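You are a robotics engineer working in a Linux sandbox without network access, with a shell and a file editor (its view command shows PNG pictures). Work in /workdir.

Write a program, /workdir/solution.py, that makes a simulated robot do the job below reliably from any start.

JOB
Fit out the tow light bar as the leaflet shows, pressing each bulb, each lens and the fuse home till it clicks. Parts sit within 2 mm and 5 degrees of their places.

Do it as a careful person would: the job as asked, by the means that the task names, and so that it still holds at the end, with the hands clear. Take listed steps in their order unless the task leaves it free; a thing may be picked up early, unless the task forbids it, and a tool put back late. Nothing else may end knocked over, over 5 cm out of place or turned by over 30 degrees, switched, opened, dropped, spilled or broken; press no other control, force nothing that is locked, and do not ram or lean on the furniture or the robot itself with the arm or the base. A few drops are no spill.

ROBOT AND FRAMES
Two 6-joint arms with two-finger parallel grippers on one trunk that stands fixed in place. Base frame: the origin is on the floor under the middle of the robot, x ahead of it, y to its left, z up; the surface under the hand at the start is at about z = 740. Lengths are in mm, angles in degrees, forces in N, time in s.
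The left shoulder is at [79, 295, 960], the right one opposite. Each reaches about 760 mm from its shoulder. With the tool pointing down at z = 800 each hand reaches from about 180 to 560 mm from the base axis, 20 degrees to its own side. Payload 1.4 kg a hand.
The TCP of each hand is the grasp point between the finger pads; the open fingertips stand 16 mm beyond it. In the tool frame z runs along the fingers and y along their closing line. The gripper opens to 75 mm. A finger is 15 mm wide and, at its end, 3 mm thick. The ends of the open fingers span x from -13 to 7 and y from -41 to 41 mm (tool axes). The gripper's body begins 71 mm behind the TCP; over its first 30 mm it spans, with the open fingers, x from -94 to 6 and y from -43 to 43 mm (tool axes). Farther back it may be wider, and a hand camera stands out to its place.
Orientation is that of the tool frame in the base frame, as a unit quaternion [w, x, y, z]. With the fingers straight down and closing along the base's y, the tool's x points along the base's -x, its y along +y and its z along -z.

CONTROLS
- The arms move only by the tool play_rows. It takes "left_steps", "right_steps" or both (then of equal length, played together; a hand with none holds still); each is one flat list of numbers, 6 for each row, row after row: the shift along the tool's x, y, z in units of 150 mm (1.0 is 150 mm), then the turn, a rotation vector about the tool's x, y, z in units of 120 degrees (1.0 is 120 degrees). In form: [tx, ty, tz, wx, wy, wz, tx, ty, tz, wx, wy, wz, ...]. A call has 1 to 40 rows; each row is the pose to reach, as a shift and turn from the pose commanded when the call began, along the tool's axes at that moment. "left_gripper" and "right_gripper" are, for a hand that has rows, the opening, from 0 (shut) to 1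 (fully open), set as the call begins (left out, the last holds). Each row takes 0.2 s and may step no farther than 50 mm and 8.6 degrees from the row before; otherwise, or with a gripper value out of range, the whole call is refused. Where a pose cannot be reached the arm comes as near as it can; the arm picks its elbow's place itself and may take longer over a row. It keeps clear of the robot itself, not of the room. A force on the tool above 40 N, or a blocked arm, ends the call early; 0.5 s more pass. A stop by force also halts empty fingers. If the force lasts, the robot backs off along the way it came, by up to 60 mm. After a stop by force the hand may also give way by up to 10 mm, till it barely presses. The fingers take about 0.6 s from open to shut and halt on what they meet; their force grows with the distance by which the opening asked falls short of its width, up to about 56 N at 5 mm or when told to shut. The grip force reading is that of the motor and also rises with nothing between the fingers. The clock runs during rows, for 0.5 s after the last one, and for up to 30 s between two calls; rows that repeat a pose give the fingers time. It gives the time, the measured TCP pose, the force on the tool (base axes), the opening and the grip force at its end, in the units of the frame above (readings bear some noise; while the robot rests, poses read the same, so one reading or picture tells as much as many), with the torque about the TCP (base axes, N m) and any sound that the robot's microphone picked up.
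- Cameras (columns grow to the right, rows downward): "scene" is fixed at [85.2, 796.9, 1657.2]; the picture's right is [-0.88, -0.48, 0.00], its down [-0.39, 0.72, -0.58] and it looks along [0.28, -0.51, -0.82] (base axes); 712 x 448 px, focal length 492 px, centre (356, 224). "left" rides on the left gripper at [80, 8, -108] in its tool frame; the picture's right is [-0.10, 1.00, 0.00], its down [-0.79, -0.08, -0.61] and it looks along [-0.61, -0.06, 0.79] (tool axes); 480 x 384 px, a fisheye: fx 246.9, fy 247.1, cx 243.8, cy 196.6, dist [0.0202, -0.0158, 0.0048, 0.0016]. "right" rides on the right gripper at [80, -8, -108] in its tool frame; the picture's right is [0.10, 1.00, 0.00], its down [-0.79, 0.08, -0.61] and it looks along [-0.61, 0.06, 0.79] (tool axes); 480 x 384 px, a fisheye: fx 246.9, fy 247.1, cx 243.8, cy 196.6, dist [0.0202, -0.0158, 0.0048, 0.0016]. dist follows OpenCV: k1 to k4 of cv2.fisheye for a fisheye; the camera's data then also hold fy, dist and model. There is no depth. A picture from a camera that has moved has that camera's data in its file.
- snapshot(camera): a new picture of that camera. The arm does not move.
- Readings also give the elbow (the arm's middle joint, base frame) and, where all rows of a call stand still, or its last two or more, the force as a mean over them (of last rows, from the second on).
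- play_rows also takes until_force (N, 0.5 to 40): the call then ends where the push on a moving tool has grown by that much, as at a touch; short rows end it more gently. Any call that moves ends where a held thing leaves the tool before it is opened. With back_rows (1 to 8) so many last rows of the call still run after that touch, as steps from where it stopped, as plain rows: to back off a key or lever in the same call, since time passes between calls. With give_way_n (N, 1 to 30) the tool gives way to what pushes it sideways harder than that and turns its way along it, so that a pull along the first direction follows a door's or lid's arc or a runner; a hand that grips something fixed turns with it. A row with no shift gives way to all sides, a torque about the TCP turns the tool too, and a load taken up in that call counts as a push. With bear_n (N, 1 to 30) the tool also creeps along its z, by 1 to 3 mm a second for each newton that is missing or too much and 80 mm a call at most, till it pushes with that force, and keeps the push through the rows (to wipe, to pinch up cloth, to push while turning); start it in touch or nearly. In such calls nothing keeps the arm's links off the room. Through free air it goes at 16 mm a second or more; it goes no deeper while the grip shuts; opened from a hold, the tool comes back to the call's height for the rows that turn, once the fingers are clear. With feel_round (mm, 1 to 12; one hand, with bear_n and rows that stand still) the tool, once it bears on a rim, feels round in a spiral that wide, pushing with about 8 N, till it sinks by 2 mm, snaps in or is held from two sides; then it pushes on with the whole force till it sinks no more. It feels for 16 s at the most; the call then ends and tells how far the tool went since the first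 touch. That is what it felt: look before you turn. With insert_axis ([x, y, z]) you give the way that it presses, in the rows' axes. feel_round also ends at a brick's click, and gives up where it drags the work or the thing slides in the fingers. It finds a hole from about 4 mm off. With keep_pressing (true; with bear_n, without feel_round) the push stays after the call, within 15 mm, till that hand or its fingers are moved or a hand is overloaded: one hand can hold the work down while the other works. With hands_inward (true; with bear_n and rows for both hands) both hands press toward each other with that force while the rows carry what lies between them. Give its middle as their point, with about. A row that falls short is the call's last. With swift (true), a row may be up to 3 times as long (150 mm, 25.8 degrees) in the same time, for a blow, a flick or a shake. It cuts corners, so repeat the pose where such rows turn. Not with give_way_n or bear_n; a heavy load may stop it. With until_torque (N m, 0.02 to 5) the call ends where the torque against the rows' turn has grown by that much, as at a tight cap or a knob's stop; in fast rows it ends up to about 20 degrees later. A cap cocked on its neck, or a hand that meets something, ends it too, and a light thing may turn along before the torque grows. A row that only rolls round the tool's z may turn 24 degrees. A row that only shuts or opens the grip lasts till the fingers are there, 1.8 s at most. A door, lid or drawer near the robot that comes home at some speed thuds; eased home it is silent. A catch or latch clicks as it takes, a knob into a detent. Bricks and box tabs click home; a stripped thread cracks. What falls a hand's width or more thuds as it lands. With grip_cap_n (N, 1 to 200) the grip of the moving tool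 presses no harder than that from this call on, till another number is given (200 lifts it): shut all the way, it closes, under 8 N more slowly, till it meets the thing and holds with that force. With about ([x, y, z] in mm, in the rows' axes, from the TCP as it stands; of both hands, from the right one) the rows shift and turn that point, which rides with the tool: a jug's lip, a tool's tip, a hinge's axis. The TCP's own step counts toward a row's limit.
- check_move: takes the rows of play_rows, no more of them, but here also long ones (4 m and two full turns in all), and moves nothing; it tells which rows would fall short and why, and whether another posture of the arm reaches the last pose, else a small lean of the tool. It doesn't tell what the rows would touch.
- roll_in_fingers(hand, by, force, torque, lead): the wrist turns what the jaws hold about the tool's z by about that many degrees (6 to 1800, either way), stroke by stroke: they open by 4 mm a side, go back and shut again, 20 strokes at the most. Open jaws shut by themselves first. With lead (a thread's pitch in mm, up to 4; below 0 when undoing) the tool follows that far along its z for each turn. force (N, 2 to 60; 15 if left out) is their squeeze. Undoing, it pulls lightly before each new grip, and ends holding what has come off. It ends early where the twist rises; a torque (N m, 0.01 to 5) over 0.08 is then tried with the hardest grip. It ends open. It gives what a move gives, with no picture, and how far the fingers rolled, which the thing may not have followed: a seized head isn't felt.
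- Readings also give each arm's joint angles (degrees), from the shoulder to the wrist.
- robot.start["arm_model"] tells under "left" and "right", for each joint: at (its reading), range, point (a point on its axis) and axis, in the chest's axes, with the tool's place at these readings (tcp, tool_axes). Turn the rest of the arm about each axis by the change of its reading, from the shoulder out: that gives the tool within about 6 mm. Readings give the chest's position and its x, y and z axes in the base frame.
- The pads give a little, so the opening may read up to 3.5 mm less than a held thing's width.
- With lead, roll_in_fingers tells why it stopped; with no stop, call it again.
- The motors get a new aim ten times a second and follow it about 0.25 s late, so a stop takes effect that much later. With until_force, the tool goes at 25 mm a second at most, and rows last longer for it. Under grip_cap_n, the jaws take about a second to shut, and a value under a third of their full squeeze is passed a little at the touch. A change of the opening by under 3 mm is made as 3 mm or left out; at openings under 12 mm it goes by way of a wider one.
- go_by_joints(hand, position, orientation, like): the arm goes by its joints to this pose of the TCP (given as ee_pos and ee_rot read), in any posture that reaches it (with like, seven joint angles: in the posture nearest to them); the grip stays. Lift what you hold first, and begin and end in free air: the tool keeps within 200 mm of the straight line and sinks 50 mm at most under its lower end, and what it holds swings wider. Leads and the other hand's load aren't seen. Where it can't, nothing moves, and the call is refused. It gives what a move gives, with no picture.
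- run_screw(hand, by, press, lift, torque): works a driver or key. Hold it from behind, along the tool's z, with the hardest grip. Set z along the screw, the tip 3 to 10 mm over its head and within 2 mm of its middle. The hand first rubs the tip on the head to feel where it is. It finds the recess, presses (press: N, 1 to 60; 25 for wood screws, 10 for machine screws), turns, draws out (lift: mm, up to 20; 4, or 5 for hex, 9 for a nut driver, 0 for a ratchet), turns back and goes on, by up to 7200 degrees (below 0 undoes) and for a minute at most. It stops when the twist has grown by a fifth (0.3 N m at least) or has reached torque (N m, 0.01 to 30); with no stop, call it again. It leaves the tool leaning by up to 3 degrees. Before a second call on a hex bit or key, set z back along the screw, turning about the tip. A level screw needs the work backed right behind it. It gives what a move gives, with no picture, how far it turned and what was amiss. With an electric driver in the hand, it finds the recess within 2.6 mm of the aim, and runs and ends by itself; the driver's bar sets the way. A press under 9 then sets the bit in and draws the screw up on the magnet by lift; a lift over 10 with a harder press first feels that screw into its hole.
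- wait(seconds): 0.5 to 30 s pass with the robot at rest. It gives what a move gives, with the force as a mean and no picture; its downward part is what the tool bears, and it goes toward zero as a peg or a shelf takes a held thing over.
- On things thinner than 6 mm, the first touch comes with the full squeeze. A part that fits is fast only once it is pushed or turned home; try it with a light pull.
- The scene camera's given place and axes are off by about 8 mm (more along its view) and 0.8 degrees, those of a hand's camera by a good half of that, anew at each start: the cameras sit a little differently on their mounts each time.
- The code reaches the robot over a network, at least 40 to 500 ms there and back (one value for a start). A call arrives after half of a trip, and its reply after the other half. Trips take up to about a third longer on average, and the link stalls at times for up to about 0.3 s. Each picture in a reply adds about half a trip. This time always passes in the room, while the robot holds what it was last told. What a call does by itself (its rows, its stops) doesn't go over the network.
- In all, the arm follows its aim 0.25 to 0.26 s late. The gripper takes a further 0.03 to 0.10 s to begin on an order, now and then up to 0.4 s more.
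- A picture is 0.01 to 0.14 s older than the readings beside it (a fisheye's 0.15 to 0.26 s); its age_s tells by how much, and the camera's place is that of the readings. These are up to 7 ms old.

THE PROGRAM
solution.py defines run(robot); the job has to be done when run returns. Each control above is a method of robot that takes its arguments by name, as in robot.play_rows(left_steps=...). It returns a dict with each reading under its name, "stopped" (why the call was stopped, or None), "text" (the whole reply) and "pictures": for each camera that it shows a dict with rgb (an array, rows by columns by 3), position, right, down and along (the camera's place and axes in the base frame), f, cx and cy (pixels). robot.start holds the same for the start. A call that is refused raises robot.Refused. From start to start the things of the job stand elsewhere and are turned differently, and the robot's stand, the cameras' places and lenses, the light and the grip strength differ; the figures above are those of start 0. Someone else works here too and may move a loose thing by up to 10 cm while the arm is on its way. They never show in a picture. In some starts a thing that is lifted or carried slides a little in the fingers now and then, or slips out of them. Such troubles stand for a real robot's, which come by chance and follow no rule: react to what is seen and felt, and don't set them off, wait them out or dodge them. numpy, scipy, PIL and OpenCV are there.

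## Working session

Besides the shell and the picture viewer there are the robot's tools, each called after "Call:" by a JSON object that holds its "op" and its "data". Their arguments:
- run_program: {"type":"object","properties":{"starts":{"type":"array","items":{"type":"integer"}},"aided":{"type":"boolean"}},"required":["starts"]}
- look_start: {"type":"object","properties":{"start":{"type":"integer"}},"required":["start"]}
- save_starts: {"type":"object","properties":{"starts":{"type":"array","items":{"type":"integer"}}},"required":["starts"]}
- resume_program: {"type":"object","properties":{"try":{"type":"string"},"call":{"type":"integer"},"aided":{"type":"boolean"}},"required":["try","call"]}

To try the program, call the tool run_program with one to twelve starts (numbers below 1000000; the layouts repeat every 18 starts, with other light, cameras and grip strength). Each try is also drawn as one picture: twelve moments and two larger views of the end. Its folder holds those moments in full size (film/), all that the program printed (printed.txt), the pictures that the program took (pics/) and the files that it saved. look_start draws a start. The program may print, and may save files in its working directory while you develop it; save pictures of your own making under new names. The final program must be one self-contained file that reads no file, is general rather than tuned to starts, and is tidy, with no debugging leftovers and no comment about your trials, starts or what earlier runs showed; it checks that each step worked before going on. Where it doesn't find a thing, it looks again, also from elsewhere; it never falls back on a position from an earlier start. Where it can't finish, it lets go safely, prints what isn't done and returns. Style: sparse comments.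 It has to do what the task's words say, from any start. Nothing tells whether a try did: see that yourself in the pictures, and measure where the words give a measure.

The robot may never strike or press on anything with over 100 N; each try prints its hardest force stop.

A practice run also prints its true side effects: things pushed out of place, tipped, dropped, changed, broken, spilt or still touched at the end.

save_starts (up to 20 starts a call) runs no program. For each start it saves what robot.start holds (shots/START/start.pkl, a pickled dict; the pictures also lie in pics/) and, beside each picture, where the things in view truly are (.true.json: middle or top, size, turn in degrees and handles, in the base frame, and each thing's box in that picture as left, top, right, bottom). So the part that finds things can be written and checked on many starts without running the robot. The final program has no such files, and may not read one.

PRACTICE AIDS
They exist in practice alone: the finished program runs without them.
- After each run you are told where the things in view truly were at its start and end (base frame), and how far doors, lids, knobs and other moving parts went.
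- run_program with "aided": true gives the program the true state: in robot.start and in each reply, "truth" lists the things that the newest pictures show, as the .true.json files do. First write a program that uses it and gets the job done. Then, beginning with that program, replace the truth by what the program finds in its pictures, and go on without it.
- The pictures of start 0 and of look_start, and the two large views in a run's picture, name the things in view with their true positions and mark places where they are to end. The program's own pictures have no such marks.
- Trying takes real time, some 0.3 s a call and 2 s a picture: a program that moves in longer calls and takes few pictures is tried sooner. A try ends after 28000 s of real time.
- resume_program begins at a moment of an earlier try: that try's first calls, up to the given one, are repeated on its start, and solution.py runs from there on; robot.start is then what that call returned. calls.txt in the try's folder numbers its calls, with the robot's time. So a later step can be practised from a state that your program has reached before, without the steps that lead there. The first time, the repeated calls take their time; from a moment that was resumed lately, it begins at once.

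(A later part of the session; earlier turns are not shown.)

```bash
cd /workdir && cat src/k_job.py
```

```text
# ----------------------------------------------------------------- the job

PARKED_SWIVEL = 65 * DEG
CLEAR_OF_RING = RING_Z + 9.0
SLIPPED = 3.5


def note(*words):
    pass


def report(trouble):
    print("Setback:", trouble)


class Job:
    def __init__(self, robot):
        self.arms = [Arm(robot, "left"), Arm(robot, "right")]
        self.scene = Scene(self.arms[0].model.robot_base())
        self.random = np.random.default_rng(1)
        self.planner = Planner(self.arms, self.scene, self.random)
        self.steps = leaflet_steps()
        self.place = np.zeros(3)    # where the part being handled was last known to be
        self.clicks = 0             # those heard before it came to the bar

    # Getting about

    def other(self, arm):
        return self.arms[arm is self.arms[0]]

    def park(self, arm):
        parked = tucked(arm.outward * PARKED_SWIVEL)
        if np.abs(arm.q - parked).max() > 8 * DEG:
            known = arm.model.sightings
            arm.follow(route(arm, self.scene, parked, arm.opening) if known else [tucked(arm.q[0]), parked])

    def go(self, arm, q, opening=FULL_OPENING):
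        self.park(self.other(arm))
        waypoints = route(arm, self.scene, q, arm.opening if arm.load else max(opening, arm.opening))
        arm.follow(waypoints, opening=None if arm.load else opening)

    def look(self, arm):
        """A view, with the arm's pose corrected by the bar where that shows."""
        view = arm.look()
        solids = self.scene.parts()
        if arm.load:
            solids += [Solid(arm.pose @ arm.load.pose, *body) for body in arm.load.kind.bodies]
        fit = fit_bar(view, np.eye(4), [2, 2, 2, 0.005, 0.005, 0.005], (5, 3, 2, 1.5), solids)
        note("bar", fit.hits, fit.share, apply(fit.pose, arm.pose[None, :3, 3])[0] - arm.pose[:3, 3])
        if fit.hits > 40 and fit.share > 0.4:
            view.pose = inv(fit.pose) @ view.pose
            arm.model.learn(arm.q, view.pose, fit.information)
            arm.fix = view.pose @ inv(arm.model.tool(arm.q) @ arm.model.mount())
        return view

    # Finding things

    def sight_bar(self, arm, views):
        """Looks for the bar with an arm whose errors are not yet known; a fit that may be a socket off is not learnt."""
        view, other = arm.look(), self.other(arm)
        views.append(view)
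        placed = bool(arm.model.sightings or other.model.sightings)

        def score(fit):
            return np.log1p(fit.hits) - placed * ((fit.pose @ arm.pose - arm.pose)[1, 3] / 100) ** 2

        rival, fit = sorted(search_bar(view), key=score)[-2:]
        note("sight", arm.side, fit.hits, fit.share, rival.hits, (fit.pose @ arm.pose - arm.pose)[:3, 3])
        if fit.hits < 80 or fit.share < 0.45:
            return False
        if score(fit) > score(rival) + 0.14:
            arm.model.learn(arm.q, inv(fit.pose) @ view.pose, fit.information)
        elif not placed:
            arm.model.guess = shift(*(inv(fit.pose) @ arm.pose - arm.pose)[:2, 3]) @ arm.model.guess
        if not other.model.sightings:
            self.scene.robot_base = arm.model.robot_base()
            other.model.guess = self.scene.robot_base @ other.model.base
        return True

    def calibrate(self, arm, views, enough, most):
        for _ in range(most):
            if len(arm.model.sightings) < enough:
                known = [arm.q] + [sighting[0] for sighting in arm.model.sightings]
                self.go(arm, Lookouts(arm, self.scene, self.random).for_bar(known))
                if not arm.model.mount_known:
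                    arm.model.learn_mount(arm.snapshot(), arm.opening)
                self.sight_bar(arm, views)

    def find_bar(self, views):
        """Gives the arm that first makes sure of where the bar is."""
        for swivel, arm in itertools.product((-20, 10, -50, -35, -5, 30), self.arms):
            self.park(self.other(arm))
            arm.follow([tucked(arm.q[0]), tucked(arm.outward * swivel * DEG)], opening=FULL_OPENING)
            arm.model.learn_mount(arm.snapshot(), arm.opening)
            if self.sight_bar(arm, views):
                self.calibrate(arm, views, 1, 4)
            if arm.model.sightings:
                return arm
        raise Trouble("the bar is not in sight")

    def survey(self, arm, points, views, most):
        for q in Lookouts(arm, self.scene, self.random).covering(points, views, most):
            self.go(arm, q)
            views.append(self.look(arm))

    def own_side(self, arm):
        points = np.vstack([table_grid(35.0, 8).reshape(-1, 3), corners((-58, 50), range(-280, 231, 12), (8,))])
        return points[(points[:, 0] < 240) & (arm.outward * (points[:, 1] - self.scene.robot_base[1, 3]) > -40)]

    def begin(self):
        for arm in self.arms:
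            arm.model.learn_mount(arm.robot.start["pictures"][arm.side], arm.opening)
        views = []
        first = self.find_bar(views)
        for arm in first, self.other(first):
            self.calibrate(arm, views, 7, 16)
            if len(arm.model.sightings) < 3:
                raise Trouble(f"the {arm.side} camera does not make out the bar")
            for view in views:
                view.pose = view.arm.model.tool(view.q) @ view.arm.model.mount()
            self.survey(arm, self.own_side(arm), views, 7)
        self.scene.robot_base = np.mean([arm.model.robot_base() for arm in self.arms], axis=0)
        self.scene.place_furniture(views)
        self.scene.update(views)
        if any(len(self.planner.candidates(slots)) < len(slots) for slots in self.steps):
            self.search()
        return True

    def search(self):
        views = []
        for arm in self.arms:
            self.survey(arm, self.own_side(arm), views, 9)
        self.scene.place_furniture(views)
        self.scene.update(views)

    def inspect(self, arm, place, radius, most):
        views = []
        self.survey(arm, np.r_[place[:2], 8] + np.vstack([circle(r, 12) for r in (radius, radius / 2)]), views, most)
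        self.scene.update(views)

    # Taking and putting down

    def check_load(self, arm, view=None):
        """Makes sure that the part is still held, and sees how."""
        load = arm.load
        self.place = (arm.pose @ load.pose)[:3, 3]
        if arm.opening < 0.6 * load.kind.width:
            arm.load = None
            raise Trouble(f"lost the {load.kind.name}")
        if view is not None:
            view, pose = copy.copy(view), inv(SIGHT) @ load.pose
            view.pose = inv(SIGHT) @ arm.model.mount()
            pose = SIGHT @ match(view, pose, load.kind.details(view, pose), load.kind.slack, self.random)[1]
            note("held", pose[:3, 3] - load.place, untwist(pose @ inv(load.pose))[3:] / DEG)
            load.pose = pose

    def hover(self, move):
        """Comes over the part, and sees that it lies as planned and has room round it."""
        arm, part, scene = move.arm, move.part, self.scene

        def clearance():
            tools = np.array([shift(z=rise) @ part.pose @ move.grip for rise in RISES])
            return room(tools, arm.balls(move.opening), scene.obstacles(but=part)).min()

        planned, least = part.pose, min(clearance(), 5) - 4
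        above = arm.model.joints(shift(z=HOVER) @ planned @ move.grip)
        self.go(arm, above)
        scene.update([self.look(arm)])
        note("hover", part.belief, 100 * part.clarity)
        if part in scene.loose and part.clarity < 0.2 and not part.on_bar:
            self.inspect(arm, part.place, 25, 2)
            self.go(arm, above)
            self.look(arm)
        if part not in scene.loose or norm((part.pose - planned)[:3, 3]) > 15:
            raise Trouble(f"the {part.kind.name} is no longer there")
        note("take", (part.pose - planned)[:3, 3], part.belief, 100 * part.clarity)
        if clearance() < least:
            raise Trouble(f"no room to take the {part.kind.name} this way")

    def descend(self, arm, tool, allowance=4.0):
        for height, within in ((28, 1.5), (0, 0.9)):
            arm.glide(shift(z=height) @ tool, 8.0)
            arm.settle(shift(z=height) @ tool, within)
        note("at", (arm.pose - tool)[:3, 3])
        if norm((arm.pose - tool)[:3, 3]) > allowance:
            raise Trouble("the fingers do not get round the part")

    def take(self, move):
        arm, part = move.arm, move.part
        tool = part.pose @ move.grip
        arm.glide(shift(z=HOVER - 10) @ tool, opening=move.opening)
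        self.descend(arm, tool, 4.0 if move.slot else 6.5)
        arm.grip(0, 7, grip_cap_n=part.kind.squeeze)
        note("width", arm.opening)
        if not move.width - 5 < arm.opening < (move.width + 2 if move.slot else move.opening - 4):
            raise Trouble(f"the {part.kind.name} is not between the fingers as it should be")
        held = inv(arm.pose) @ part.pose
        held[1, 3] = inv(move.grip)[1, 3]
        self.scene.loose.remove(part)
        arm.load = Part(part.kind, held)
        arm.rise(30)
        self.check_load(arm, arm.look() if move.slot else None)
        arm.glide(shift(z=HOVER) @ tool)

    def lay_flat(self, move):
        """Tips a fuse that stands over, with the shut fingers against its face."""
        tool = shift(z=9) @ move.part.pose @ move.grip
        for rise, aside in (HOVER - 20, -18), (0, -18), (0, 10), (HOVER - 10, 10):
            move.arm.glide(shift(z=rise) @ tool @ shift(y=aside), 6.0, opening=PRESS_OPENING)
        self.scene.loose.remove(move.part)

    def release(self, arm):
        """Lets go of the load, and leaves it upward."""
        self.check_load(arm)
        arm.relax()
        arm.grip(arm.opening + 2 * FINGER_GAP + 2)
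        arm.load = None
        arm.rise(HOVER - 5)

    def set_down(self, move):
        arm, kind = move.arm, move.arm.load.kind
        tool = move.goal @ inv(arm.load.pose)
        self.go(arm, arm.model.joints(shift(z=HOVER) @ tool))
        self.check_load(arm)
        view = self.look(arm)
        view.cover(kind.hull, arm.pose @ arm.load.pose, 8)
        self.scene.update([view])
        if room(tool[None], arm.balls(move.opening), self.scene.obstacles())[0] < 2:
            raise Trouble("the spot is taken")
        arm.glide(shift(z=12) @ tool)
        arm.glide(tool, 4.0)
        arm.settle(tool, 1.5, 2)
        self.release(arm)
        if move.goal[2, 2] > np.cos(kind.lying) + 0.5:
            kind = kind.righted
        self.scene.loose.append(Part(kind, kind.resting(*move.goal[:2, 3], np.arctan2(*move.goal[1::-1, 2])), 1.0))
        arm.grip(FULL_OPENING)
        self.scene.update([self.look(arm)])

    # Fitting

    def lower(self, move, offset):
        """Lowers the load at an offset from its slot till it is deep enough or held up. Gives the way of its foot."""
        arm, slot = move.arm, move.slot
        fingers = hand_balls(arm.opening, arm.model.mount())[:len(FINGER_POINTS), :3]
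        depth = max(slot.home + slot.drop, CLEAR_OF_RING - apply(move.tool_at(0), fingers)[:, 2].min())
        arm.glide(shift(*offset) @ move.tool_at(slot.mouth + 6), 5.0)
        arm.settle(shift(*offset) @ move.tool_at(slot.mouth + 4), 0.7)
        trail = [arm.foot]
        while len(trail) < 15 and trail[-1][2] > depth + 1.5:
            if trail[-1][2] < slot.mouth - 3:
                offset = (trail[-1] - slot.place)[:2]
            arm.reach(shift(*offset) @ move.tool_at(max(trail[-1][2] - 4, depth - 1)), 2.0)
            trail.append(arm.foot)
            note(" step", offset, arm.foot - slot.place * (1, 1, 0), arm.force)
            if arm.force[2] > slot.touch and trail[-1][2] > trail[-2][2] - 2:
                break
        return np.array(trail), trail[-1][2] <= depth + 1.5

    def insert(self, move):
        """Feels for the slot's mouth by touches, each where the mouth most likely is, and lets go once the load is in."""
        arm, slot = move.arm, move.slot
        self.go(arm, arm.model.joints(move.tool_at(slot.home + HOVER)))
        if slot.kind.width < 50:
            arm.glide(move.tool_at(slot.mouth + 18))
        self.check_load(arm, self.look(arm))
        if slot.kind.width > 50:
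            arm.settle(move.tool_at(slot.home + 55), 1.5)
        offsets = np.array(list(itertools.product(np.arange(-6, 6.1, 0.5), repeat=2)))
        odds = (1 + (norm(offsets, axis=1) / 2.2) ** 2 + (offsets @ arm.pose[:2, 1] / 2.2) ** 2) ** -2

        def nearness(points):
            return np.exp(-0.5 * (norm(offsets[:, None] - points, axis=-1).min(axis=1) / 1.1) ** 2)

        for tries_left in range(9, -1, -1):
            offset = offsets[np.argmax(odds)] * (tries_left > 0)
            held, (trail, deep) = arm.load.place, self.lower(move, offset)
            if slot.holds(arm.foot) and (slot.kind is CUP or not deep):
                self.check_load(arm, arm.look())
                deep = norm(arm.load.place - held) < SLIPPED and (arm.pose @ arm.load.pose)[2, 2] > np.cos(6 * DEG)
            if deep and (norm(arm.force) >= slot.drag or not tries_left):
                note("end", arm.foot - slot.place * (1, 1, 0), arm.force[2])
                return self.release(arm)
            note("touch", offset, arm.foot - slot.place * (1, 1, 0), arm.force[2])
            contacts = trail[trail[:, 2] < max(trail[-1, 2], slot.mouth) + 1] - slot.place
            odds *= (1 - 0.9 * nearness(contacts[:, :2])) * (1 - 0.4 * nearness(offset[None]))
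            arm.glide(shift(z=slot.mouth + 12 - trail[-1, 2]) @ arm.pose, 6.0, 0.0)
            self.check_load(arm, arm.look())
            if norm(arm.load.place - held) > SLIPPED:
                raise Trouble(f"the {slot.kind.name} has turned or slipped in the fingers")
        raise Trouble(f"{slot.name} does not go in")

    def bear_down(self, arm, tool, steer=0.0):
        """Pushes straight down from a pose, harder and harder till something clicks, steering against any drift."""
        point, aside = tool[:3] @ np.r_[PRESS_POINT, 1], np.zeros(2)
        for force in np.arange(8, HARDEST_PRESS + 1, 4):
            gap = arm.pose[:3] @ np.r_[PRESS_POINT, 1] - point
            if self.has_clicked() or gap[2] < -18 or norm(gap[:2]) > 12:
                break
            aside -= steer * (force > 8) * gap[:2].clip(-3, 3)
            arm.press(shift(*aside, gap[2]) @ tool, point, force)
            note(" press", force, arm.pose[:3] @ np.r_[PRESS_POINT, 1] - point, arm.force, self.has_clicked())

    def press_top(self, part, last):
        """Presses a bulb or lens home with the fingertips. Tells whether it was there."""
        arm, tool = self.planner.pressing(part, last, PRESS_OPENING, 0, range(0, 360, 10))
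        self.go(arm, arm.model.joints(shift(z=40) @ tool), PRESS_OPENING)
        self.look(arm)
        arm.glide(shift(z=16) @ tool)
        arm.settle(shift(z=12) @ tool, 1.2, 2)
        arm.reach(shift(z=-12) @ tool, 4.0)
        height = float((arm.pose - tool)[2] @ np.r_[PRESS_POINT, 1])
        note("contact", arm.side, np.arccos(-tool[2, 2]) / DEG, (arm.pose - tool)[:3] @ np.r_[PRESS_POINT, 1], arm.force[2])
        if -5 < height < 14:
            self.bear_down(arm, tool, 0.8 * (part.kind is BULB))
        arm.relax()
        arm.rise(HOVER - 20)
        return height > -5

    def press_held(self, part, last):
        """Takes the fuse anew from above and presses it home. Tells whether it was there.

        If it has tipped over in its holder, the second, deeper hold on its faces stands it up.
        """
        for depth, headings in ((5, (0, 90, 180, 270)), (11, (90, 270))):
            arm, tool = self.planner.pressing(part, last, HOLD_OPENING, depth, headings)
            self.go(arm, arm.model.joints(shift(z=50) @ tool), HOLD_OPENING)
            self.look(arm)
            self.descend(arm, tool)
            arm.grip(0, 7, grip_cap_n=HOLD_SQUEEZE)
            there = any(abs(arm.opening - width) < 3 for width in (FUSE.width, FUSE_ON_EDGE.width))
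            note("contact", arm.side, np.arccos(-tool[2, 2]) / DEG, (arm.pose - tool)[:3] @ np.r_[PRESS_POINT, 1], arm.opening)
            if there:
                self.bear_down(arm, tool)
            arm.relax()
            arm.grip(arm.opening + 2 * FINGER_GAP + 2)
            arm.rise(HOVER - 20)
            if there:
                return True
        return False

    def has_clicked(self):
        return sum(arm.clicks for arm in self.arms) > self.clicks

    def find_cup(self, part, arm):
        """Sees whether a cup is on the socket, and how it sits."""
        socket, sigmas = part.place * (1, 1, 0), [(1, 1, 1, 0.03, 0.03, 0.01), (2.5, 2.5, 2.5, 0.15, 0.15, 0.01)]
        cocked = part.pose @ spin(np.arange(0, 360, 60) * DEG) @ shift(6, 0, 8) @ frame(rot([0, 25 * DEG, 0]))
        for _ in range(2):
            view = self.look(arm)
            score, pose = match(view, part.pose, CUP.details(view, part.pose), sigmas, self.random)
            rival, tipped = max((match(view, guess, CUP.details(view, guess), sigmas[1:], self.random) for guess in cocked),
                                key=lambda result: result[0])
            note("seated", pose[:3, 3] - part.place, rival - score, dark_share(view, socket, 0.5), np.arccos(pose[2, 2]) / DEG)
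            if rival > score + 5 and dark_share(view, socket, 0.5) > 0.2:
                part.pose = tipped
                return True
            if dark_share(view, socket, 0.3) > 0.1:
                if pose[2, 3] > part.place[2] + 4 or pose[2, 2] < np.cos(8 * DEG):
                    part.pose = pose
                return True
            for q in Lookouts(arm, self.scene, self.random).covering(part.place + circle(20, 12), [], 1):
                self.go(arm, q)
        return False

    def finish(self, slot, arm):
        """Sees to it that what was left at a slot is home; if it is not, it counts as loose again."""
        part = Part(slot.kind, slot.pose, 1.5)
        self.scene.fitted.append(part)
        for _ in range(2):
            part.pose = slot.pose
            there = self.attempt({CUP: self.find_cup, FUSE: self.press_held}.get(slot.kind, self.press_top), part, arm)
            if there and np.allclose(part.pose, slot.pose) if slot.kind is CUP else self.has_clicked():
                return True
            if there is False:
                break
            self.planner.mishaps.append(copy.copy(part))
        self.scene.fitted.remove(part)
        if there is not False:
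            self.scene.loose.append(part)
        report(f"{slot.name} is not home")
        self.scene.expect_fallen(slot.kind)
        self.attempt(self.inspect, arm, slot.place, 110, 3)
        return False

    # The work

    def carry(self, move):
        """Tells whether the part has gone to its goal."""
        self.place = move.part.place
        self.hover(move)
        if move.part.kind in STANDING:
            self.lay_flat(move)
            return False
        self.take(move)
        (self.insert if move.slot else self.set_down)(move)
        return True

    def get_clear(self, arm):
        """Frees the hand after trouble. A part that is down in a slot, or stuck, is left where it is."""
        arm.relax()
        if arm.load:
            self.check_load(arm)
            if any(slot.holds(arm.foot) for slot in self.steps[0]):
                self.release(arm)
        elif arm.opening < FULL_OPENING - 6 and arm.pose[2, 3] < 75:
            arm.grip(arm.opening + 2 * FINGER_GAP)
        for _ in range(4):
            higher = shift(z=min(30, 135 - arm.pose[2, 3])) @ arm.pose
            if arm.pose[2, 3] < 110 and joint_room(arm.joints(higher)) > -3 * DEG:
                arm.reach(higher, 8.0)
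        if arm.load:
            self.check_load(arm, arm.look())
            self.set_down(self.planner.laying(arm))

    def attempt(self, step, *arguments):
        """Gives what the step gives; after trouble, None, with both hands empty and clear."""
        try:
            return step(*arguments)
        except Trouble as trouble:
            report(trouble)
        for arm in self.arms:
            for tries_left in range(4, -1, -1):
                try:
                    self.get_clear(arm)
                    break
                except Trouble as trouble:
                    report(trouble)
                    if not tries_left:
                        raise

    def advance(self):
        """Makes one move, and tells whether it filled a slot."""
        slots, move = self.steps[0], self.planner.next_move(self.steps)
        if move.part is None:
            report(f"no {slots[0].kind.name} is in sight and in reach")
            self.scene.expect_fallen(slots[0].kind)
            self.attempt(self.search)
            return False
        note("MOVE", move.part.kind.name, move.part.place, move.arm.side, move.cost, move.slot.name if move.slot else move.goal[:3, 3], np.arccos(-(move.goal @ move.grip)[2, 2]) / DEG)
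        self.clicks = sum(arm.clicks for arm in self.arms)
        carried = self.attempt(self.carry, move)
        if not carried:
            self.planner.mishaps.append(copy.copy(move.part))
        if not carried and move.part not in self.scene.loose:
            self.scene.expect_fallen(move.part.kind)
        for slot in slots:
            if norm((slot.place - self.place)[:2]) < 15:
                if move.part in self.scene.loose:
                    self.scene.loose.remove(move.part)
                if self.finish(slot, move.arm):
                    slots.remove(slot)
                    return True
        if not carried:
            self.attempt(self.inspect, move.arm, self.place, 130, 4)
        return False

    def work(self):
        if not any(self.attempt(self.begin) for _ in range(3)):
            raise Trouble("the table could not be surveyed")
        while self.steps:
            if not any(self.advance() for _ in range(12)):
                raise Trouble(f"no {self.steps[0][0].kind.name} could be fitted")
            self.steps = [slots for slots in self.steps if slots]


def run(robot):
    job = Job(robot)
    try:
        job.work()
        print("All parts are fitted.")
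    except Trouble as trouble:
        print("Stopped:", trouble)
        print("Not fitted:", ", ".join(slot.name for slots in job.steps for slot in slots))
    for arm in job.arms:
        try:
            job.park(arm)
        except Trouble as trouble:
            print("Not parked:", trouble)
```

```bash
cd /workdir && cat runs/034_start311/printed.txt; wc -l runs/034_start311/calls.txt; ls runs/034_start311 runs/034_start311/film; ls runs/034_start311/pics | wc -l; cat src/j_plan.py
```

```text
Setback: bulb 1 is not home
Setback: no bulb is in sight and in reach
Setback: no bulb is in sight and in reach
Setback: no bulb is in sight and in reach
Setback: no bulb is in sight and in reach
Setback: no bulb is in sight and in reach
Setback: no bulb is in sight and in reach
Setback: no bulb is in sight and in reach
Setback: no bulb is in sight and in reach
Setback: no bulb is in sight and in reach
Setback: no bulb is in sight and in reach
Setback: no bulb is in sight and in reach
Setback: no bulb is in sight and in reach
Stopped: no bulb could be fitted
Not fitted: bulb 1, white lens 3, red lens 2, red lens 4, amber lens 1, amber lens 5, fuse
1153 runs/034_start311/calls.txt
runs/034_start311:
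calls.txt
film
film.png
pics
printed.txt
solution.py

runs/034_start311/film:
00_0s.png
01_63s.png
02_108s.png
03_201s.png
04_344s.png
05_544s.png
06_757s.png
07_1035s.png
08_1277s.png
09_1590s.png
10_1864s.png
11_2197s.png
640


# ---------------------------------------------------------------- planning

HOVER, FINGER_GAP, GRAZE = 70.0, 5.0, 5.0
RISES = 0, 10, 25, 45, HOVER    # heights at which the way down is checked
PRESS_OPENING, PRESS_POINT, HARDEST_PRESS = 5.0, np.array([3.0, 0.0, FINGERTIP]), 36.0
HOLD_OPENING, HOLD_SQUEEZE = 60.0, 52.0


@dataclass(eq=False)
class Slot:
    """A place on the bar, with the heights of a part's foot where it enters and where it is home."""

    kind: Kind
    place: np.ndarray
    mouth: float
    home: float
    name: str
    touch: float = 4.0      # the push that tells it from a miss
    drop: float = 3.0       # from how far above its home the part is let go
    drag: float = 0.0       # the force which shows that its contacts have taken the part

    @property
    def pose(self):
        return shift(*self.place[:2], self.home + self.kind.foot)

    def holds(self, foot):
        return norm((foot - self.place)[:2]) < 8 and foot[2] < self.mouth - 5


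def leaflet_steps():
    def at_sockets(kind, numbers, mouth, home, **more):
        return [Slot(kind, SOCKETS[n], mouth, home, f"{kind.name} {n + 1}", **more) for n in numbers]

    lenses = [at_sockets(kind, numbers, 56.0, 40.0, touch=2.5)
              for kind, numbers in ((WHITE, [2]), (RED, [1, 3]), (AMBER, [0, 4]))]
    return [at_sockets(CUP, range(5), SOCKET_TOP, BAR_TOP, touch=2.0, drop=7.0),
            at_sockets(BULB, range(5), SOCKET_TOP, 42.3), *lenses,
            [Slot(FUSE, HOLDER, HOLDER[2], 41.0, "fuse", drag=2.4)]]


@dataclass
class Move:
    cost: float
    arm: Arm = None
    part: Part = None
    grip: np.ndarray = None     # the tool in the part's frame
    width: float = 0.0
    opening: float = 0.0
    goal: np.ndarray = None
    slot: Slot = None

    def tool_at(self, height):
        """The pose of the tool that has the foot of its load at this height over the slot."""
        return shift(z=height - self.slot.home) @ self.goal @ inv(self.arm.load.pose)


LEANS = np.arange(-60, 57, 4) * DEG     # from a kind's best


def true_grips(kind):
    """Grips square to the part's axis, by lean and by turn round that axis."""
    leaning = frame(tool_axes(0.0, kind.lean + LEANS), kind.pinches[0].along * UP) @ shift(*-np.array(kind.pad))
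    return spin(np.linspace(0, 2 * np.pi, kind.spins, endpoint=False)) @ leaning[:, None]


def rough_grips(kind):
    """Grips on a part as it lies, with their widths, openings and costs."""
    rest, rows = kind.resting(0, 0), []
    for pinch in kind.pinches:
        for heading, flip, slope, short in itertools.product(pinch.headings, (0, 180), pinch.slopes, pinch.shorts):
            skew = (heading - np.median(pinch.headings)) * DEG * kind.sideways
            place = shift(*(rest @ (0, 0, pinch.along, 1))[:3]) @ spin((heading + flip) * DEG) @ shift(x=-short)
            opening = pinch.width + pinch.breadth * abs(np.sin(skew)) + 2 * FINGER_GAP
            fingers = FINGER_POINTS[:, :3] + np.outer(FINGER_POINTS[:, 3], (0, opening / 2, 0))
            cost = 2 * (pinch is not kind.pinches[0]) + (skew / 0.5) ** 2 + (short / 5) ** 2 + 10 * max(short - 8, 0)
            for tilt in pinch.tilts:
                tool = place @ frame(rot([slope * DEG, 0, 0]) @ tool_axes(0.0, tilt * DEG)) @ shift(*-np.array(kind.pad))
                lift = np.clip(2 - apply(tool, fingers)[:, 2].min(), 0, 4)
                rows.append((inv(rest) @ shift(z=lift) @ tool, pinch.width, opening, cost))
    return [np.array(column) for column in zip(*rows)]


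def strain(arm, tools, openings, solids):
    """How awkward it is to bring the open hand straight down to each of these poses; grazing is a last resort."""
    cost = np.full(tools.shape[:-2], np.inf)
    able = (tools[..., 2, 2] < -0.2) & (np.abs(tools[..., 2, 1]) < 0.6)
    able[able] = joint_room(joints_for(inv(arm.model.placed()) @ tools[able])) > -5 * DEG
    if not able.any():
        return cost
    tools, balls = tools[able], arm.balls(np.broadcast_to(openings, able.shape)[able])
    q = arm.model.joints(np.array([tools, shift(z=HOVER) @ tools]))
    limit = joint_room(q).min(axis=0) / DEG
    heights = (apply(tools, balls[..., :3])[..., 2] - balls[..., 3]).min(axis=-1)
    gap = np.where((heights > -1) & (limit > 0), 4 + 1.5 * heights, -np.inf)
    for read in arm.aim_at(q):
        to_robot = room(read, balls, robot_body(np.eye(4))) - 8
        gap = np.where(to_robot > -1, np.minimum(gap, to_robot), -np.inf)
    for rise in RISES:
        clear = gap > -GRAZE
        gap[clear] = np.minimum(gap[clear], room(shift(z=rise) @ tools[clear], balls[clear], solids))
    awkward = (((9 - gap).clip(0) / 2.5) ** 2 + ((14 - limit).clip(0) / 5) ** 2 + (q[0, :, 4] / (30 * DEG)) ** 2
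               + (q[0, :, 5] / (90 * DEG)) ** 2 + (tools[:, 2, 1] / 0.3) ** 2
               + ((q[..., 2].max(axis=0) / DEG + 35).clip(0) / 6) ** 2
               + 5 * ((-gap).clip(0) + (2 - limit).clip(0) + (0.5 - heights).clip(0)))
    cost[able] = np.where(gap > -GRAZE, awkward, np.inf)
    return cost


class Planner:
    """Chooses the next move: a part to its slot, or to a spot from which that can be done."""

    DETOUR = 8.0

    def __init__(self, arms, scene, random):
        self.arms, self.scene, self.random = arms, scene, random
        self.rough = {kind: rough_grips(kind) for kind in KINDS + FALLEN}
        self.mishaps = []

    def strains(self, part, grips, openings, more=()):
        """The cost of each grip on a part, for each arm; after mishaps the choice is left partly to chance."""
        solids = [solid for solid in [*self.scene.obstacles(but=part), *more] if solid.distance(part.place) < 280]
        costs = np.array([strain(arm, part.pose @ grips, openings, solids) for arm in self.arms])
        return costs + sum(map(part.overlaps, self.mishaps)) * (2 + 4 * self.random.random(costs.shape))

    def spots(self, kind):
        """Free places on the table, near to where both arms reach, each in twelve turns."""
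        points = table_grid(20.0, 15.0).reshape(-1, 3)
        points = points[(points[:, 0] > TABLE_X[0] + 70) & (np.abs(points[:, 1]) < 520)]
        gap = np.min([solid.distance(points) for solid in self.scene.obstacles()], axis=0)
        middle = apply(self.scene.robot_base, np.array([[330, 0, TABLE_Z]]))
        worth = np.minimum(gap, 90) - 0.12 * norm(points - middle, axis=1) - 999 * (gap < kind.width / 2 + 25)
        spots = []
        for _ in range(7):
            best = points[np.argmax(worth)]
            worth[norm(points - best, axis=1) < 90] = -np.inf
            spots.append(shift(*best[:2]) @ spin(np.arange(0, 360, 30) * DEG))
        return np.vstack(spots)

    def goals(self, kind, slots):
        """Where a part goes next, and the cost of each grip there: its slots or, if it has fallen, spots to right it on."""
        poses = self.spots(kind) @ kind.righting() if kind.righted else [shift(z=slot.drop) @ slot.pose for slot in slots]
        grips = true_grips(kind)
        return poses, np.array([self.strains(Part(kind, pose), grips, kind.width + 2 * FINGER_GAP) for pose in poses])

    def forwarding(self, part, slots, poses, puts):
        """The best move of a part to one of its goals."""
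        kind, grips = part.kind, true_grips(part.kind)
        opening = kind.width + 2 * FINGER_GAP
        takes = self.strains(part, grips, opening)
        costs = takes.min(axis=-1) + puts.min(axis=-1) + (LEANS / (20 * DEG)) ** 2
        n, arm, lean = best = np.unravel_index(np.argmin(costs), costs.shape)
        take, put = grips[lean, takes[arm, lean].argmin()], grips[lean, puts[best].argmin()]
        slot, pose = (None, poses[n]) if kind.righted else (slots[n], slots[n].pose)
        return Move(costs[best], self.arms[arm], part, take, kind.width, opening, pose @ put @ inv(take), slot)

    def shifting(self, parts, slots, goals):
        """The best move of one of the parts to a spot from which it can go on."""
        kind, moves = parts[0].kind, [Move(np.inf)]
        spots, same = self.spots(kind) @ kind.resting(0, 0), 1 if kind.sideways else 12
        onward = np.repeat([self.forwarding(Part(kind, spot), slots, *goals).cost for spot in spots[::same]], same)
        grips, widths, openings, roughness = self.rough[kind]
        for part in parts:
            solids = self.scene.obstacles(but=part)
            for arm, take in zip(self.arms, self.strains(part, grips, openings) + roughness):
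                for n in np.argsort(take)[:min(8, np.isfinite(take).sum())]:
                    costs = take[n] + 0.5 * strain(arm, spots @ grips[n], openings[n], solids) + onward.clip(0, 60)
                    moves.append(Move(costs.min() + self.DETOUR, arm, part, grips[n], widths[n], openings[n],
                                      spots[costs.argmin()]))
        return min(moves, key=lambda move: move.cost)

    def laying(self, arm):
        """A move that puts what the arm holds back on the table."""
        kind, grip = arm.load.kind, inv(arm.load.pose)
        turns = spin(np.linspace(0, 2 * np.pi, kind.spins if kind.sideways else 1, endpoint=False))
        goals = ((self.spots(kind) @ kind.resting(0, 0))[:, None] @ turns).reshape(-1, 4, 4)
        opening = arm.opening + 2 * FINGER_GAP
        goals = np.vstack([shift(z=rise) @ goals for rise in (0, 4, 10, 20, 30)])
        costs = strain(arm, goals @ grip, opening, self.scene.obstacles()) + 9 * (goals[:, 2, 3] - kind.rest)
        if not np.isfinite(costs.min()):
            raise Trouble(f"no place to put the {kind.name} down")
        return Move(costs.min(), arm, None, grip, arm.opening, opening, goals[costs.argmin()])

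    def pressing(self, part, last, opening, depth, headings):
        """The arm and the pose with which the fingers best push on a part: with no load on the wrist."""
        top, best = part.place + (part.kind.top - depth) * UP, (np.inf, None, None)
        axes = tool_axes(np.array(headings)[:, None] * DEG, np.arange(4, 50, 4) * DEG).reshape(-1, 3, 3)
        tools = frame(axes, top) @ shift(*-PRESS_POINT)
        for arm, costs in zip(self.arms, self.strains(part, inv(part.pose) @ tools, opening)):
            for n in np.flatnonzero(np.isfinite(costs)):
                q = arm.model.joints(tools[n])
                give = HARDEST_PRESS * arm.give(q, top)
                cost = costs[n] + 2 * (arm is not last) + (norm(give[3:]) / (8 * DEG)) ** 2 + 99 * (joint_room(q - give) < 0)
                best = min(best, (cost, arm, tools[n]), key=lambda choice: choice[0])
        if best[1] is None:
            raise Trouble(f"no way to press on the {part.kind.name}")
        note("pressing", best[0], best[1].side, best[1].model.joints(best[2]) / DEG)
        return best[1:]

    def candidates(self, slots):
        return [part for part in self.scene.loose if part.kind.upright is slots[0].kind][:len(slots)]

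    def rescuing(self, steps):
        """A move that fetches a part from where the fitted parts would fence it in."""
        fence = []
        for slots in steps:
            fence += [solid for slot in slots for solid in Part(slot.kind, slot.pose).solids()]
            for part in self.candidates(slots):
                if abs(part.place[0]) < 170 and not part.on_bar:
                    grips, _, openings, roughness = self.rough[part.kind]
                    now, later = ((self.strains(part, grips, openings, more) + roughness).min() for more in ((), fence))
                    if later > now + 4:
                        return self.shifting([part], slots, self.goals(part.kind, slots))
        return Move(np.inf)

    def next_move(self, steps):
        slots = steps[0]
        parts = [part for part in self.scene.loose if part.on_bar] or self.candidates(slots)
        if not parts:
            return Move(np.inf)
        rescue = Move(np.inf) if parts[0].on_bar else self.rescuing(steps)
        if rescue.part:
            return rescue
        kind = min((part.kind for part in parts), key=lambda kind: kind.lying)
        parts, goals = [part for part in parts if part.kind is kind], self.goals(kind, slots)
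        moves = [self.forwarding(part, slots, *goals) for part in parts]
        if min(move.cost for move in moves) > self.DETOUR + 3:
            moves.append(self.shifting(parts, slots, goals))
        return min([Move(np.inf)] + moves, key=lambda move: move.cost)
```

```bash
cd /workdir && cat src/h_arm.py src/f_parts.py
```

```text
# ------------------------------------------------------------------ motion

class Trouble(Exception):
    """A step did not go as planned."""


def between(a, b, stride=46.0, turn=8.2 * DEG, least=0):
    """Poses on the straight way from a to b, without a."""
    gap = untwist(inv(a) @ b)
    n = int(max(norm(gap[:3]) / stride, norm(gap[3:]) / turn, least)) + 1
    return list(a @ twist(np.outer(np.arange(1, n + 1) / n, gap)))


def allowed(q):
    return np.clip(q, JOINT_LOW, JOINT_HIGH)


class Arm:
    ROW_UNITS = np.repeat([150, 120 * DEG], 3)

    def __init__(self, robot, side):
        self.robot, self.side = robot, side
        self.outward = 1 if side == "left" else -1
        self.model = ArmModel(robot.start, side)
        self.reading = robot.start
        self.aim = read_pose(robot.start, side)
        self.adrift = False     # after a stop, the aim is only roughly known till the hand is in free air
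        self.fix = np.eye(4)
        self.load = None        # the part in the fingers, posed in the tool's frame
        self.clicks = 0

    @property
    def q(self):
        return joints_for(inv(self.model.base) @ read_pose(self.reading, self.side))

    @property
    def aim_q(self):
        return joints_for(inv(self.model.base) @ self.aim)

    @property
    def pose(self):
        return self.fix @ self.model.tool(self.q)

    @property
    def opening(self):
        return self.reading[self.side + "_grip_width"]

    @property
    def force(self):
        return np.array(self.reading[self.side + "_ft_force"])

    @property
    def foot(self):
        return (self.pose @ self.load.pose @ (0, 0, -self.load.kind.foot, 1))[:3]

    def balls(self, opening):
        balls = hand_balls(opening, self.model.mount())
        if self.load is None:
            return balls
        points = apply(self.load.pose, self.load.kind.hull[::5])
        points = np.broadcast_to(np.c_[points, np.zeros(len(points))], balls.shape[:-2] + (len(points), 4))
        return np.concatenate([balls, points], axis=-2)

    def aim_at(self, q):
        return self.model.base @ chain(q)[0]

    def joints(self, pose):
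        return self.model.joints(inv(self.fix) @ pose)

    def call(self, name, **arguments):
        try:
            reply = getattr(self.robot, name)(**arguments)
        except self.robot.Refused as refusal:
            raise Trouble(f"{self.side} arm: {refusal}")
        self.clicks += bool(re.search("heard.*(snap|click)", reply["text"]))
        return reply

    def play(self, aims, opening=None, **options):
        """Plays poses, given in the robot's own frame, as rows."""
        if opening is not None:
            options[self.side + "_gripper"] = float(np.clip(opening / FULL_OPENING, 0, 1))
        aims = [step for a, b in zip([self.aim] + aims, aims) for step in between(a, b)]
        for first in range(0, len(aims), 20):
            batch = np.array(aims[first:first + 20])
            rows = untwist(inv(self.aim) @ batch) / self.ROW_UNITS
            self.reading = self.call("play_rows", **{self.side + "_steps": rows.ravel().tolist()}, **options)
            self.aim = batch[-1]
            short = re.search(".*out of reach.*", self.reading["text"])
            if self.reading["stopped"] or short:
                self.aim, self.adrift = read_pose(self.reading, self.side), True
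                raise Trouble(f"{self.side} arm: {self.reading['stopped'] or short[0]}")

    def move(self, q, stride, rests=1, **options):
        """Takes the aim straight to where these joints would put it."""
        aim, swing = self.aim_at(allowed(q)), np.abs(allowed(q) - self.aim_q).max()
        self.play(between(self.aim, aim, stride, stride * DEG / 3, 2 * swing / DEG / stride) + [aim] * rests, **options)

    def reach(self, pose, stride, carry=np.inf, **options):
        """Moves straight by what the tool lacks of the pose, so that its lag is made up for, as far as carry."""
        lag = norm((self.aim - read_pose(self.reading, self.side))[:3, 3])
        self.move(self.joints(pose) + (self.aim_q - self.q) * min(1, carry / (lag + 1e-6)), stride, **options)

    def glide(self, pose, stride=12.0, carry=8.0, **options):
        self.reach(pose, stride, carry, **options)
        if norm(self.pose[:3, 3] - pose[:3, 3]) > 14:
            self.relax()
            raise Trouble(f"{self.side} arm: held back")

    def rise(self, height):
        """Straight up, at first only so far that nothing is torn if the hand is caught."""
        start = self.pose
        self.glide(shift(z=22) @ start, 6.0, 0.0)
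        self.glide(shift(z=height) @ start)

    def relax(self):
        self.move(self.q, 12.0)

    def settle(self, pose, within, tries=4):
        for _ in range(tries):
            gap = untwist(inv(self.pose) @ pose)
            there = norm((pose - self.pose)[:3, 3] * (1, 1, 0.5)) < within and norm(gap[3:]) < 0.8 * DEG
            if there or self.force[2] > 7:
                break
            self.glide(self.pose @ twist(0.8 * gap))

    def give(self, q, point):
        """How far the soft joints give for each newton of an upward push at a point."""
        return self.model.jacobian(q, point)[2] / JOINT_STIFFNESS

    def press(self, pose, point, force, stride=6.0):
        """Aims past a pose by as much as it takes to push straight down at a point with this force."""
        q = self.joints(pose)
        self.move(q - force * self.give(q, point), stride, rests=2)

    def follow(self, waypoints, **options):
        """Goes through joint readings, evenly in the joints."""
        if self.adrift:
            self.aim, self.adrift = read_pose(self.reading, self.side), False
        self.fix = np.eye(4)
        aims, q = [], self.aim_q
        for goal in allowed(waypoints):
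            fine = self.aim_at(np.linspace(q, goal, 200))
            steps = untwist(inv(fine[:-1]) @ fine[1:])
            lengths = np.maximum(norm(steps[:, :3], axis=1) / 35, norm(steps[:, 3:], axis=1) / (7 * DEG))
            rows = np.r_[0, np.cumsum(lengths.clip(np.abs(goal - q).max() / 199 / (8 * DEG)))]
            aims += list(fine[np.searchsorted(rows, np.linspace(0, rows[-1], int(rows[-1]) + 2)[1:] - 1e-9)])
            q = goal
        self.play(aims + aims[-1:] * 2, **options)

    def grip(self, opening, rows=4, **options):
        self.play([self.aim] * rows, opening, **options)

    def snapshot(self):
        return self.call("snapshot", camera=self.side)["pictures"][self.side]

    def look(self):
        view = View(self.snapshot(), self.pose @ self.model.mount())
        view.arm, view.q = self, self.q
        cover_hand(view, self.pose, self.opening)
        return view


# --------------------------------------------------------------- the parts

class Solid:
    """A prism with round corners, given by its extents in the frame of a pose."""

    def __init__(self, pose, xs, ys, zs, radius=0.0):
        low, high = np.array([xs, ys, zs], float).T
        self.into, self.half, self.radius = inv(pose @ shift(*(low + high) / 2)), (high - low) / 2, radius

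    def local(self, points):
        return points @ self.into[:3, :3].T + self.into[:3, 3]

    def distance(self, points):
        x, y, z = np.moveaxis(np.abs(self.local(points)) - self.half + (self.radius, self.radius, 0), -1, 0)
        side = np.hypot(np.maximum(x, 0), np.maximum(y, 0)) + np.minimum(np.maximum(x, y), 0) - self.radius
        return np.hypot(np.maximum(side, 0), np.maximum(z, 0)) + np.minimum(np.maximum(side, z), 0)

    def hides(self, eye, points, margin=0.0):
        start = self.local(eye)
        way = self.local(points) - start + 1e-9
        middle, half = -start / way, (self.half + margin - 0.2 * self.radius) / np.abs(way)
        return (middle - half).max(axis=-1).clip(0) < (middle + half).min(axis=-1).clip(None, 1)


def rod(radius, low, high):
    return (-radius, radius), (-radius, radius), (low, high), radius


def lathe(*profile):
    return np.vstack([circle(radius, 40, z) for radius, z in profile])


@dataclass
class Pinch:
    """Ways to take a part as it lies that will do to move it across the table."""

    along: float            # the middle of the pinch on the part's axis
    width: float
    headings: tuple = tuple(range(0, 180, 15))
    breadth: float = 0.0    # how much a skew widens it
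    slopes: tuple = (0,)
    shorts: tuple = (0,)    # how far short of the middle the fingers may stay
    tilts: tuple = tuple(range(-44, 53, 8))


@dataclass(eq=False)
class Kind:
    """A kind of part in one attitude on the table. Its z points up once it is fitted."""

    name: str
    pieces: list            # convex point sets, the colour mix that rises outward, the heights that show
    bodies: list
    tint: tuple             # the mix of log colours that tells it from the wood
    blob: tuple             # least and most radius of that colour from above
    pinches: list           # the first is the one square to its axis
    foot: float             # how far its lower end is under the origin
    rest: float             # height of the origin on the table
    pad: tuple              # where the pinch sits between the fingers
    squeeze: float
    lean: float = 20 * DEG  # the tool's best angle to its axis
    lying: float = 0.0
    spins: int = 24
    skew: float = 0.01      # how freely it turns between the pads, other than round their line
    wobble: float = 0.01    # how far it may tilt as it rests
    close_up: list = None
    righted: "Kind" = None  # if it has fallen over, what a quarter turn makes of it

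    @property
    def upright(self):
        return self.righted.upright if self.righted else self

    @property
    def sideways(self):
        return np.sin(self.lying) > 0.5

    @property
    def width(self):
        return self.pinches[0].width

    @property
    def shapes(self):
        return [points for points, _, _ in self.pieces]

    @property
    def hull(self):
        return np.vstack(self.shapes + [circle(body[3], 40, body[2][0]) for body in self.bodies if len(body) > 3])

    @property
    def top(self):
        return max(body[2][1] for body in self.bodies)

    @property
    def slack(self):
        """How it may sit in the fingers, by the axes of SIGHT: as usual, after sliding, and when taken askew."""
        skew = self.skew
        slack = np.array([(1, 0.3, 1, skew, 0.025, skew), (4, 0.3, 4, skew, 0.1, skew),
                          (1.5, 0.3, 1.5, 6 * skew, 0.025, 6 * skew)])
        if self.sideways:   # the picture of a slim part tells little of its depth and pitch
            slack[:, 2:5] = 0.05, 0.002, 0.002
        return slack

    def resting(self, x, y, yaw=0.0):
        return shift(x, y, self.rest) @ spin(yaw) @ frame(rot([0, self.lying, 0]))

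    def righting(self):
        """Its pose just over the table, a quarter turn nearer to upright."""
        turned = frame(rot([0, self.lying - 88 * DEG, 0]))
        return shift(z=1.5 - apply(turned, self.hull)[:, 2].min()) @ turned

    def outline(self, view, pose):
        rows = []
        for points, mix, (low, high) in self.pieces:
            edges = silhouette(view.eye(pose), points, mix, 1.5)
            rows.append(edges[(edges[:, 2] > low) & (edges[:, 2] < high)])
        return np.vstack(rows)

    def details(self, view, pose):
        """The edges that show from close by, against any background."""
        return np.vstack([silhouette(view.eye(pose), points, GREY, 1.5) for points in self.close_up or self.shapes])


def lens(name, mix, tint):
    dome = lathe((25.6, -16), (25.6, 5.7), (24.1, 14.8), (20.5, 25.5), (14.9, 34.3), (8.5, 39.2))
    return Kind(name, [(dome, mix, WHOLE)], [rod(25.6, -16, 18), rod(22, 18, 32), rod(15, 32, 41)], tint, (11, 40),
                [Pinch(0, 51, shorts=(0, 8))], foot=16.0, rest=16.0, pad=(0, 0, 9.5), squeeze=30)


def fallen(righted, lying, rest, pinch, **more):
    return replace(righted, righted=righted, lying=lying * DEG, lean=(lying - 38) * DEG, rest=rest, pinches=[pinch],
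                   spins=24 if lying == 180 else 2, **more)


def fallen_lens(kind):
    on_side = fallen(kind, 105, 26.7, Pinch(-3, 51, (-10, 0, 10), 20), pad=(0, 0, 5))
    return on_side, fallen(on_side, 180, 41.0, Pinch(-3, 51), wobble=0.15)


WHOLE = (-np.inf, np.inf)
PALE = (0, 0, 1)
WHITE = lens("white lens", -COOL, PALE)
RED = lens("red lens", (-0.6, 0.6, 0), (1, -1, 0))
AMBER = lens("amber lens", (-0.5, 0, 0.5), (0, 1, -1))
CUP = Kind("cup", [(lathe((21.9, 3)), -COOL, WHOLE)], [rod(21.9, -14, 3)], None, None,
           [Pinch(0, 43, shorts=(0, 7)), Pinch(3, 43, shorts=(0, 6, 11), tilts=(52, 55))],
           foot=14.0, rest=14.0, pad=(0, 0, 8), squeeze=30,
           close_up=[lathe((21.7, 3)), lathe((20.1, 3)), lathe((21.6, 3), (21.6, -14))])
CUP_ON_EDGE = fallen(CUP, 90, 21.9, Pinch(-5.5, 43, (-10, 0, 10), 17), tint=PALE, blob=(4, 20),
                     pieces=[(lathe((21.9, 3), (21.9, -14)), -COOL, WHOLE)])
CUP_OVERTURNED = fallen(CUP_ON_EDGE, 180, 3.0, Pinch(-5.5, 43, shorts=(0, 7)), tint=None,
                        pieces=[(lathe((21.9, -14)), -COOL, WHOLE)])
BULB = Kind("bulb", [(lathe((6, -16.5), (10.9, -7.5), (12.5, -1.5), (12.3, 3.5), (10.8, 8.5), (8, 12.5), (1.5, 14.8)),
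                      -COOL, (-15, np.inf)),
                     (lathe((6.4, -30.5), (6.6, -16.5)), (-0.3, -0.7, 0.7), (-np.inf, -17.5))],
            [rod(12.5, -9, 9), rod(8, -30.5, 15)], PALE, (5, 18),
            [Pinch(0, 25, range(-45, 46, 15), slopes=range(-30, 31, 15), shorts=(-4, 0, 4)),
             Pinch(-8, 46, (75, 90, 105), shorts=(-4, 0, 4))],
            foot=30.5, rest=12.5, pad=(-1, 0, 5), squeeze=25, lean=45 * DEG, lying=79 * DEG, skew=0.035,
            close_up=[lathe((6.6, -15), (7.4, -13), (8.3, -11), (9.4, -9), (10.6, -7), (11.6, -4.8), (12.2, -2), (12.25, 2),
                            (12.05, 6), (11.5, 8), (10.6, 10), (9.1, 12), (5.5, 14.4), (1.5, 15.4)),
                      lathe((6.9, -30.5), (6.9, -15))])
FUSE = Kind("fuse", [(corners((-4.1, 4.1), (-14.4, 14.4), (-10.7, 10.7)), (1, -1, 0), WHOLE)]
            + [(corners((-0.3, 0.3), (4.4 * side, 12.5 * side), (-23.3, -10.7)), -COOL, (-np.inf, -13.5))
               for side in (1, -1)],
            [((-4.1, 4.1), (-14.4, 14.4), (-23.3, 10.7))], (-1, 1, 0), (4, 20),
            [Pinch(0, 29, (-24, -12, 0, 12, 24), 21, shorts=(-5, 0, 5)), Pinch(-6.3, 34, (78, 90, 102), 29, shorts=(-7, 7))],
            foot=23.3, rest=4.4, pad=(-2, 0, 11), squeeze=35, lean=55 * DEG, lying=90 * DEG, spins=2)
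FUSE_ON_EDGE = fallen(FUSE, 90, 14.4, Pinch(0, 8.2, (-10, 0, 10), 21), pad=(0, 0, 7), blob=(2, 20),
                      pieces=[(points[:, [1, 0, 2]], mix, heights) for points, mix, heights in FUSE.pieces],
                      bodies=[((-14.4, 14.4), (-4.1, 4.1), (-23.3, 10.7))])
FUSE_ON_HEAD = fallen(FUSE_ON_EDGE, 90, 10.7, Pinch(0, 8.2, (-10, 0, 10), 29),
                      pieces=[(corners((-10.7, 10.7), (-4.1, 4.1), (-14.4, 14.4)), (1, -1, 0), WHOLE)],
                      bodies=[((-23.3, 10.7), (-4.1, 4.1), (-14.4, 14.4))])
KINDS = CUP, BULB, WHITE, RED, AMBER, FUSE
STANDING = FUSE_ON_EDGE, FUSE_ON_HEAD
FALLEN = (CUP_ON_EDGE, CUP_OVERTURNED, *fallen_lens(WHITE), *fallen_lens(RED), *fallen_lens(AMBER), *STANDING)


@dataclass(eq=False)
class Part:
    kind: Kind
    pose: np.ndarray
    belief: float = 0.0
    clarity: float = 0.0    # how well the latest views showed its pose

    @property
    def place(self):
        return self.pose[:3, 3]

    @property
    def yaw(self):
        return np.arctan2(-self.pose[0, 1], self.pose[1, 1])

    @property
    def on_bar(self):
        return self.place[2] > BAR_TOP + 8

    def solids(self):
        return [Solid(self.pose, *body) for body in self.kind.bodies]

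    def is_like(self, other):
        turned = self.kind.sideways and abs(wrap(self.yaw - other.yaw)) > 25 * DEG
        return self.kind is other.kind and norm(self.place - other.place) < 7 and not turned

    def overlaps(self, other):
        return norm((self.place - other.place)[:2]) < max(0.4 * (self.kind.width + other.kind.width), 20)
```

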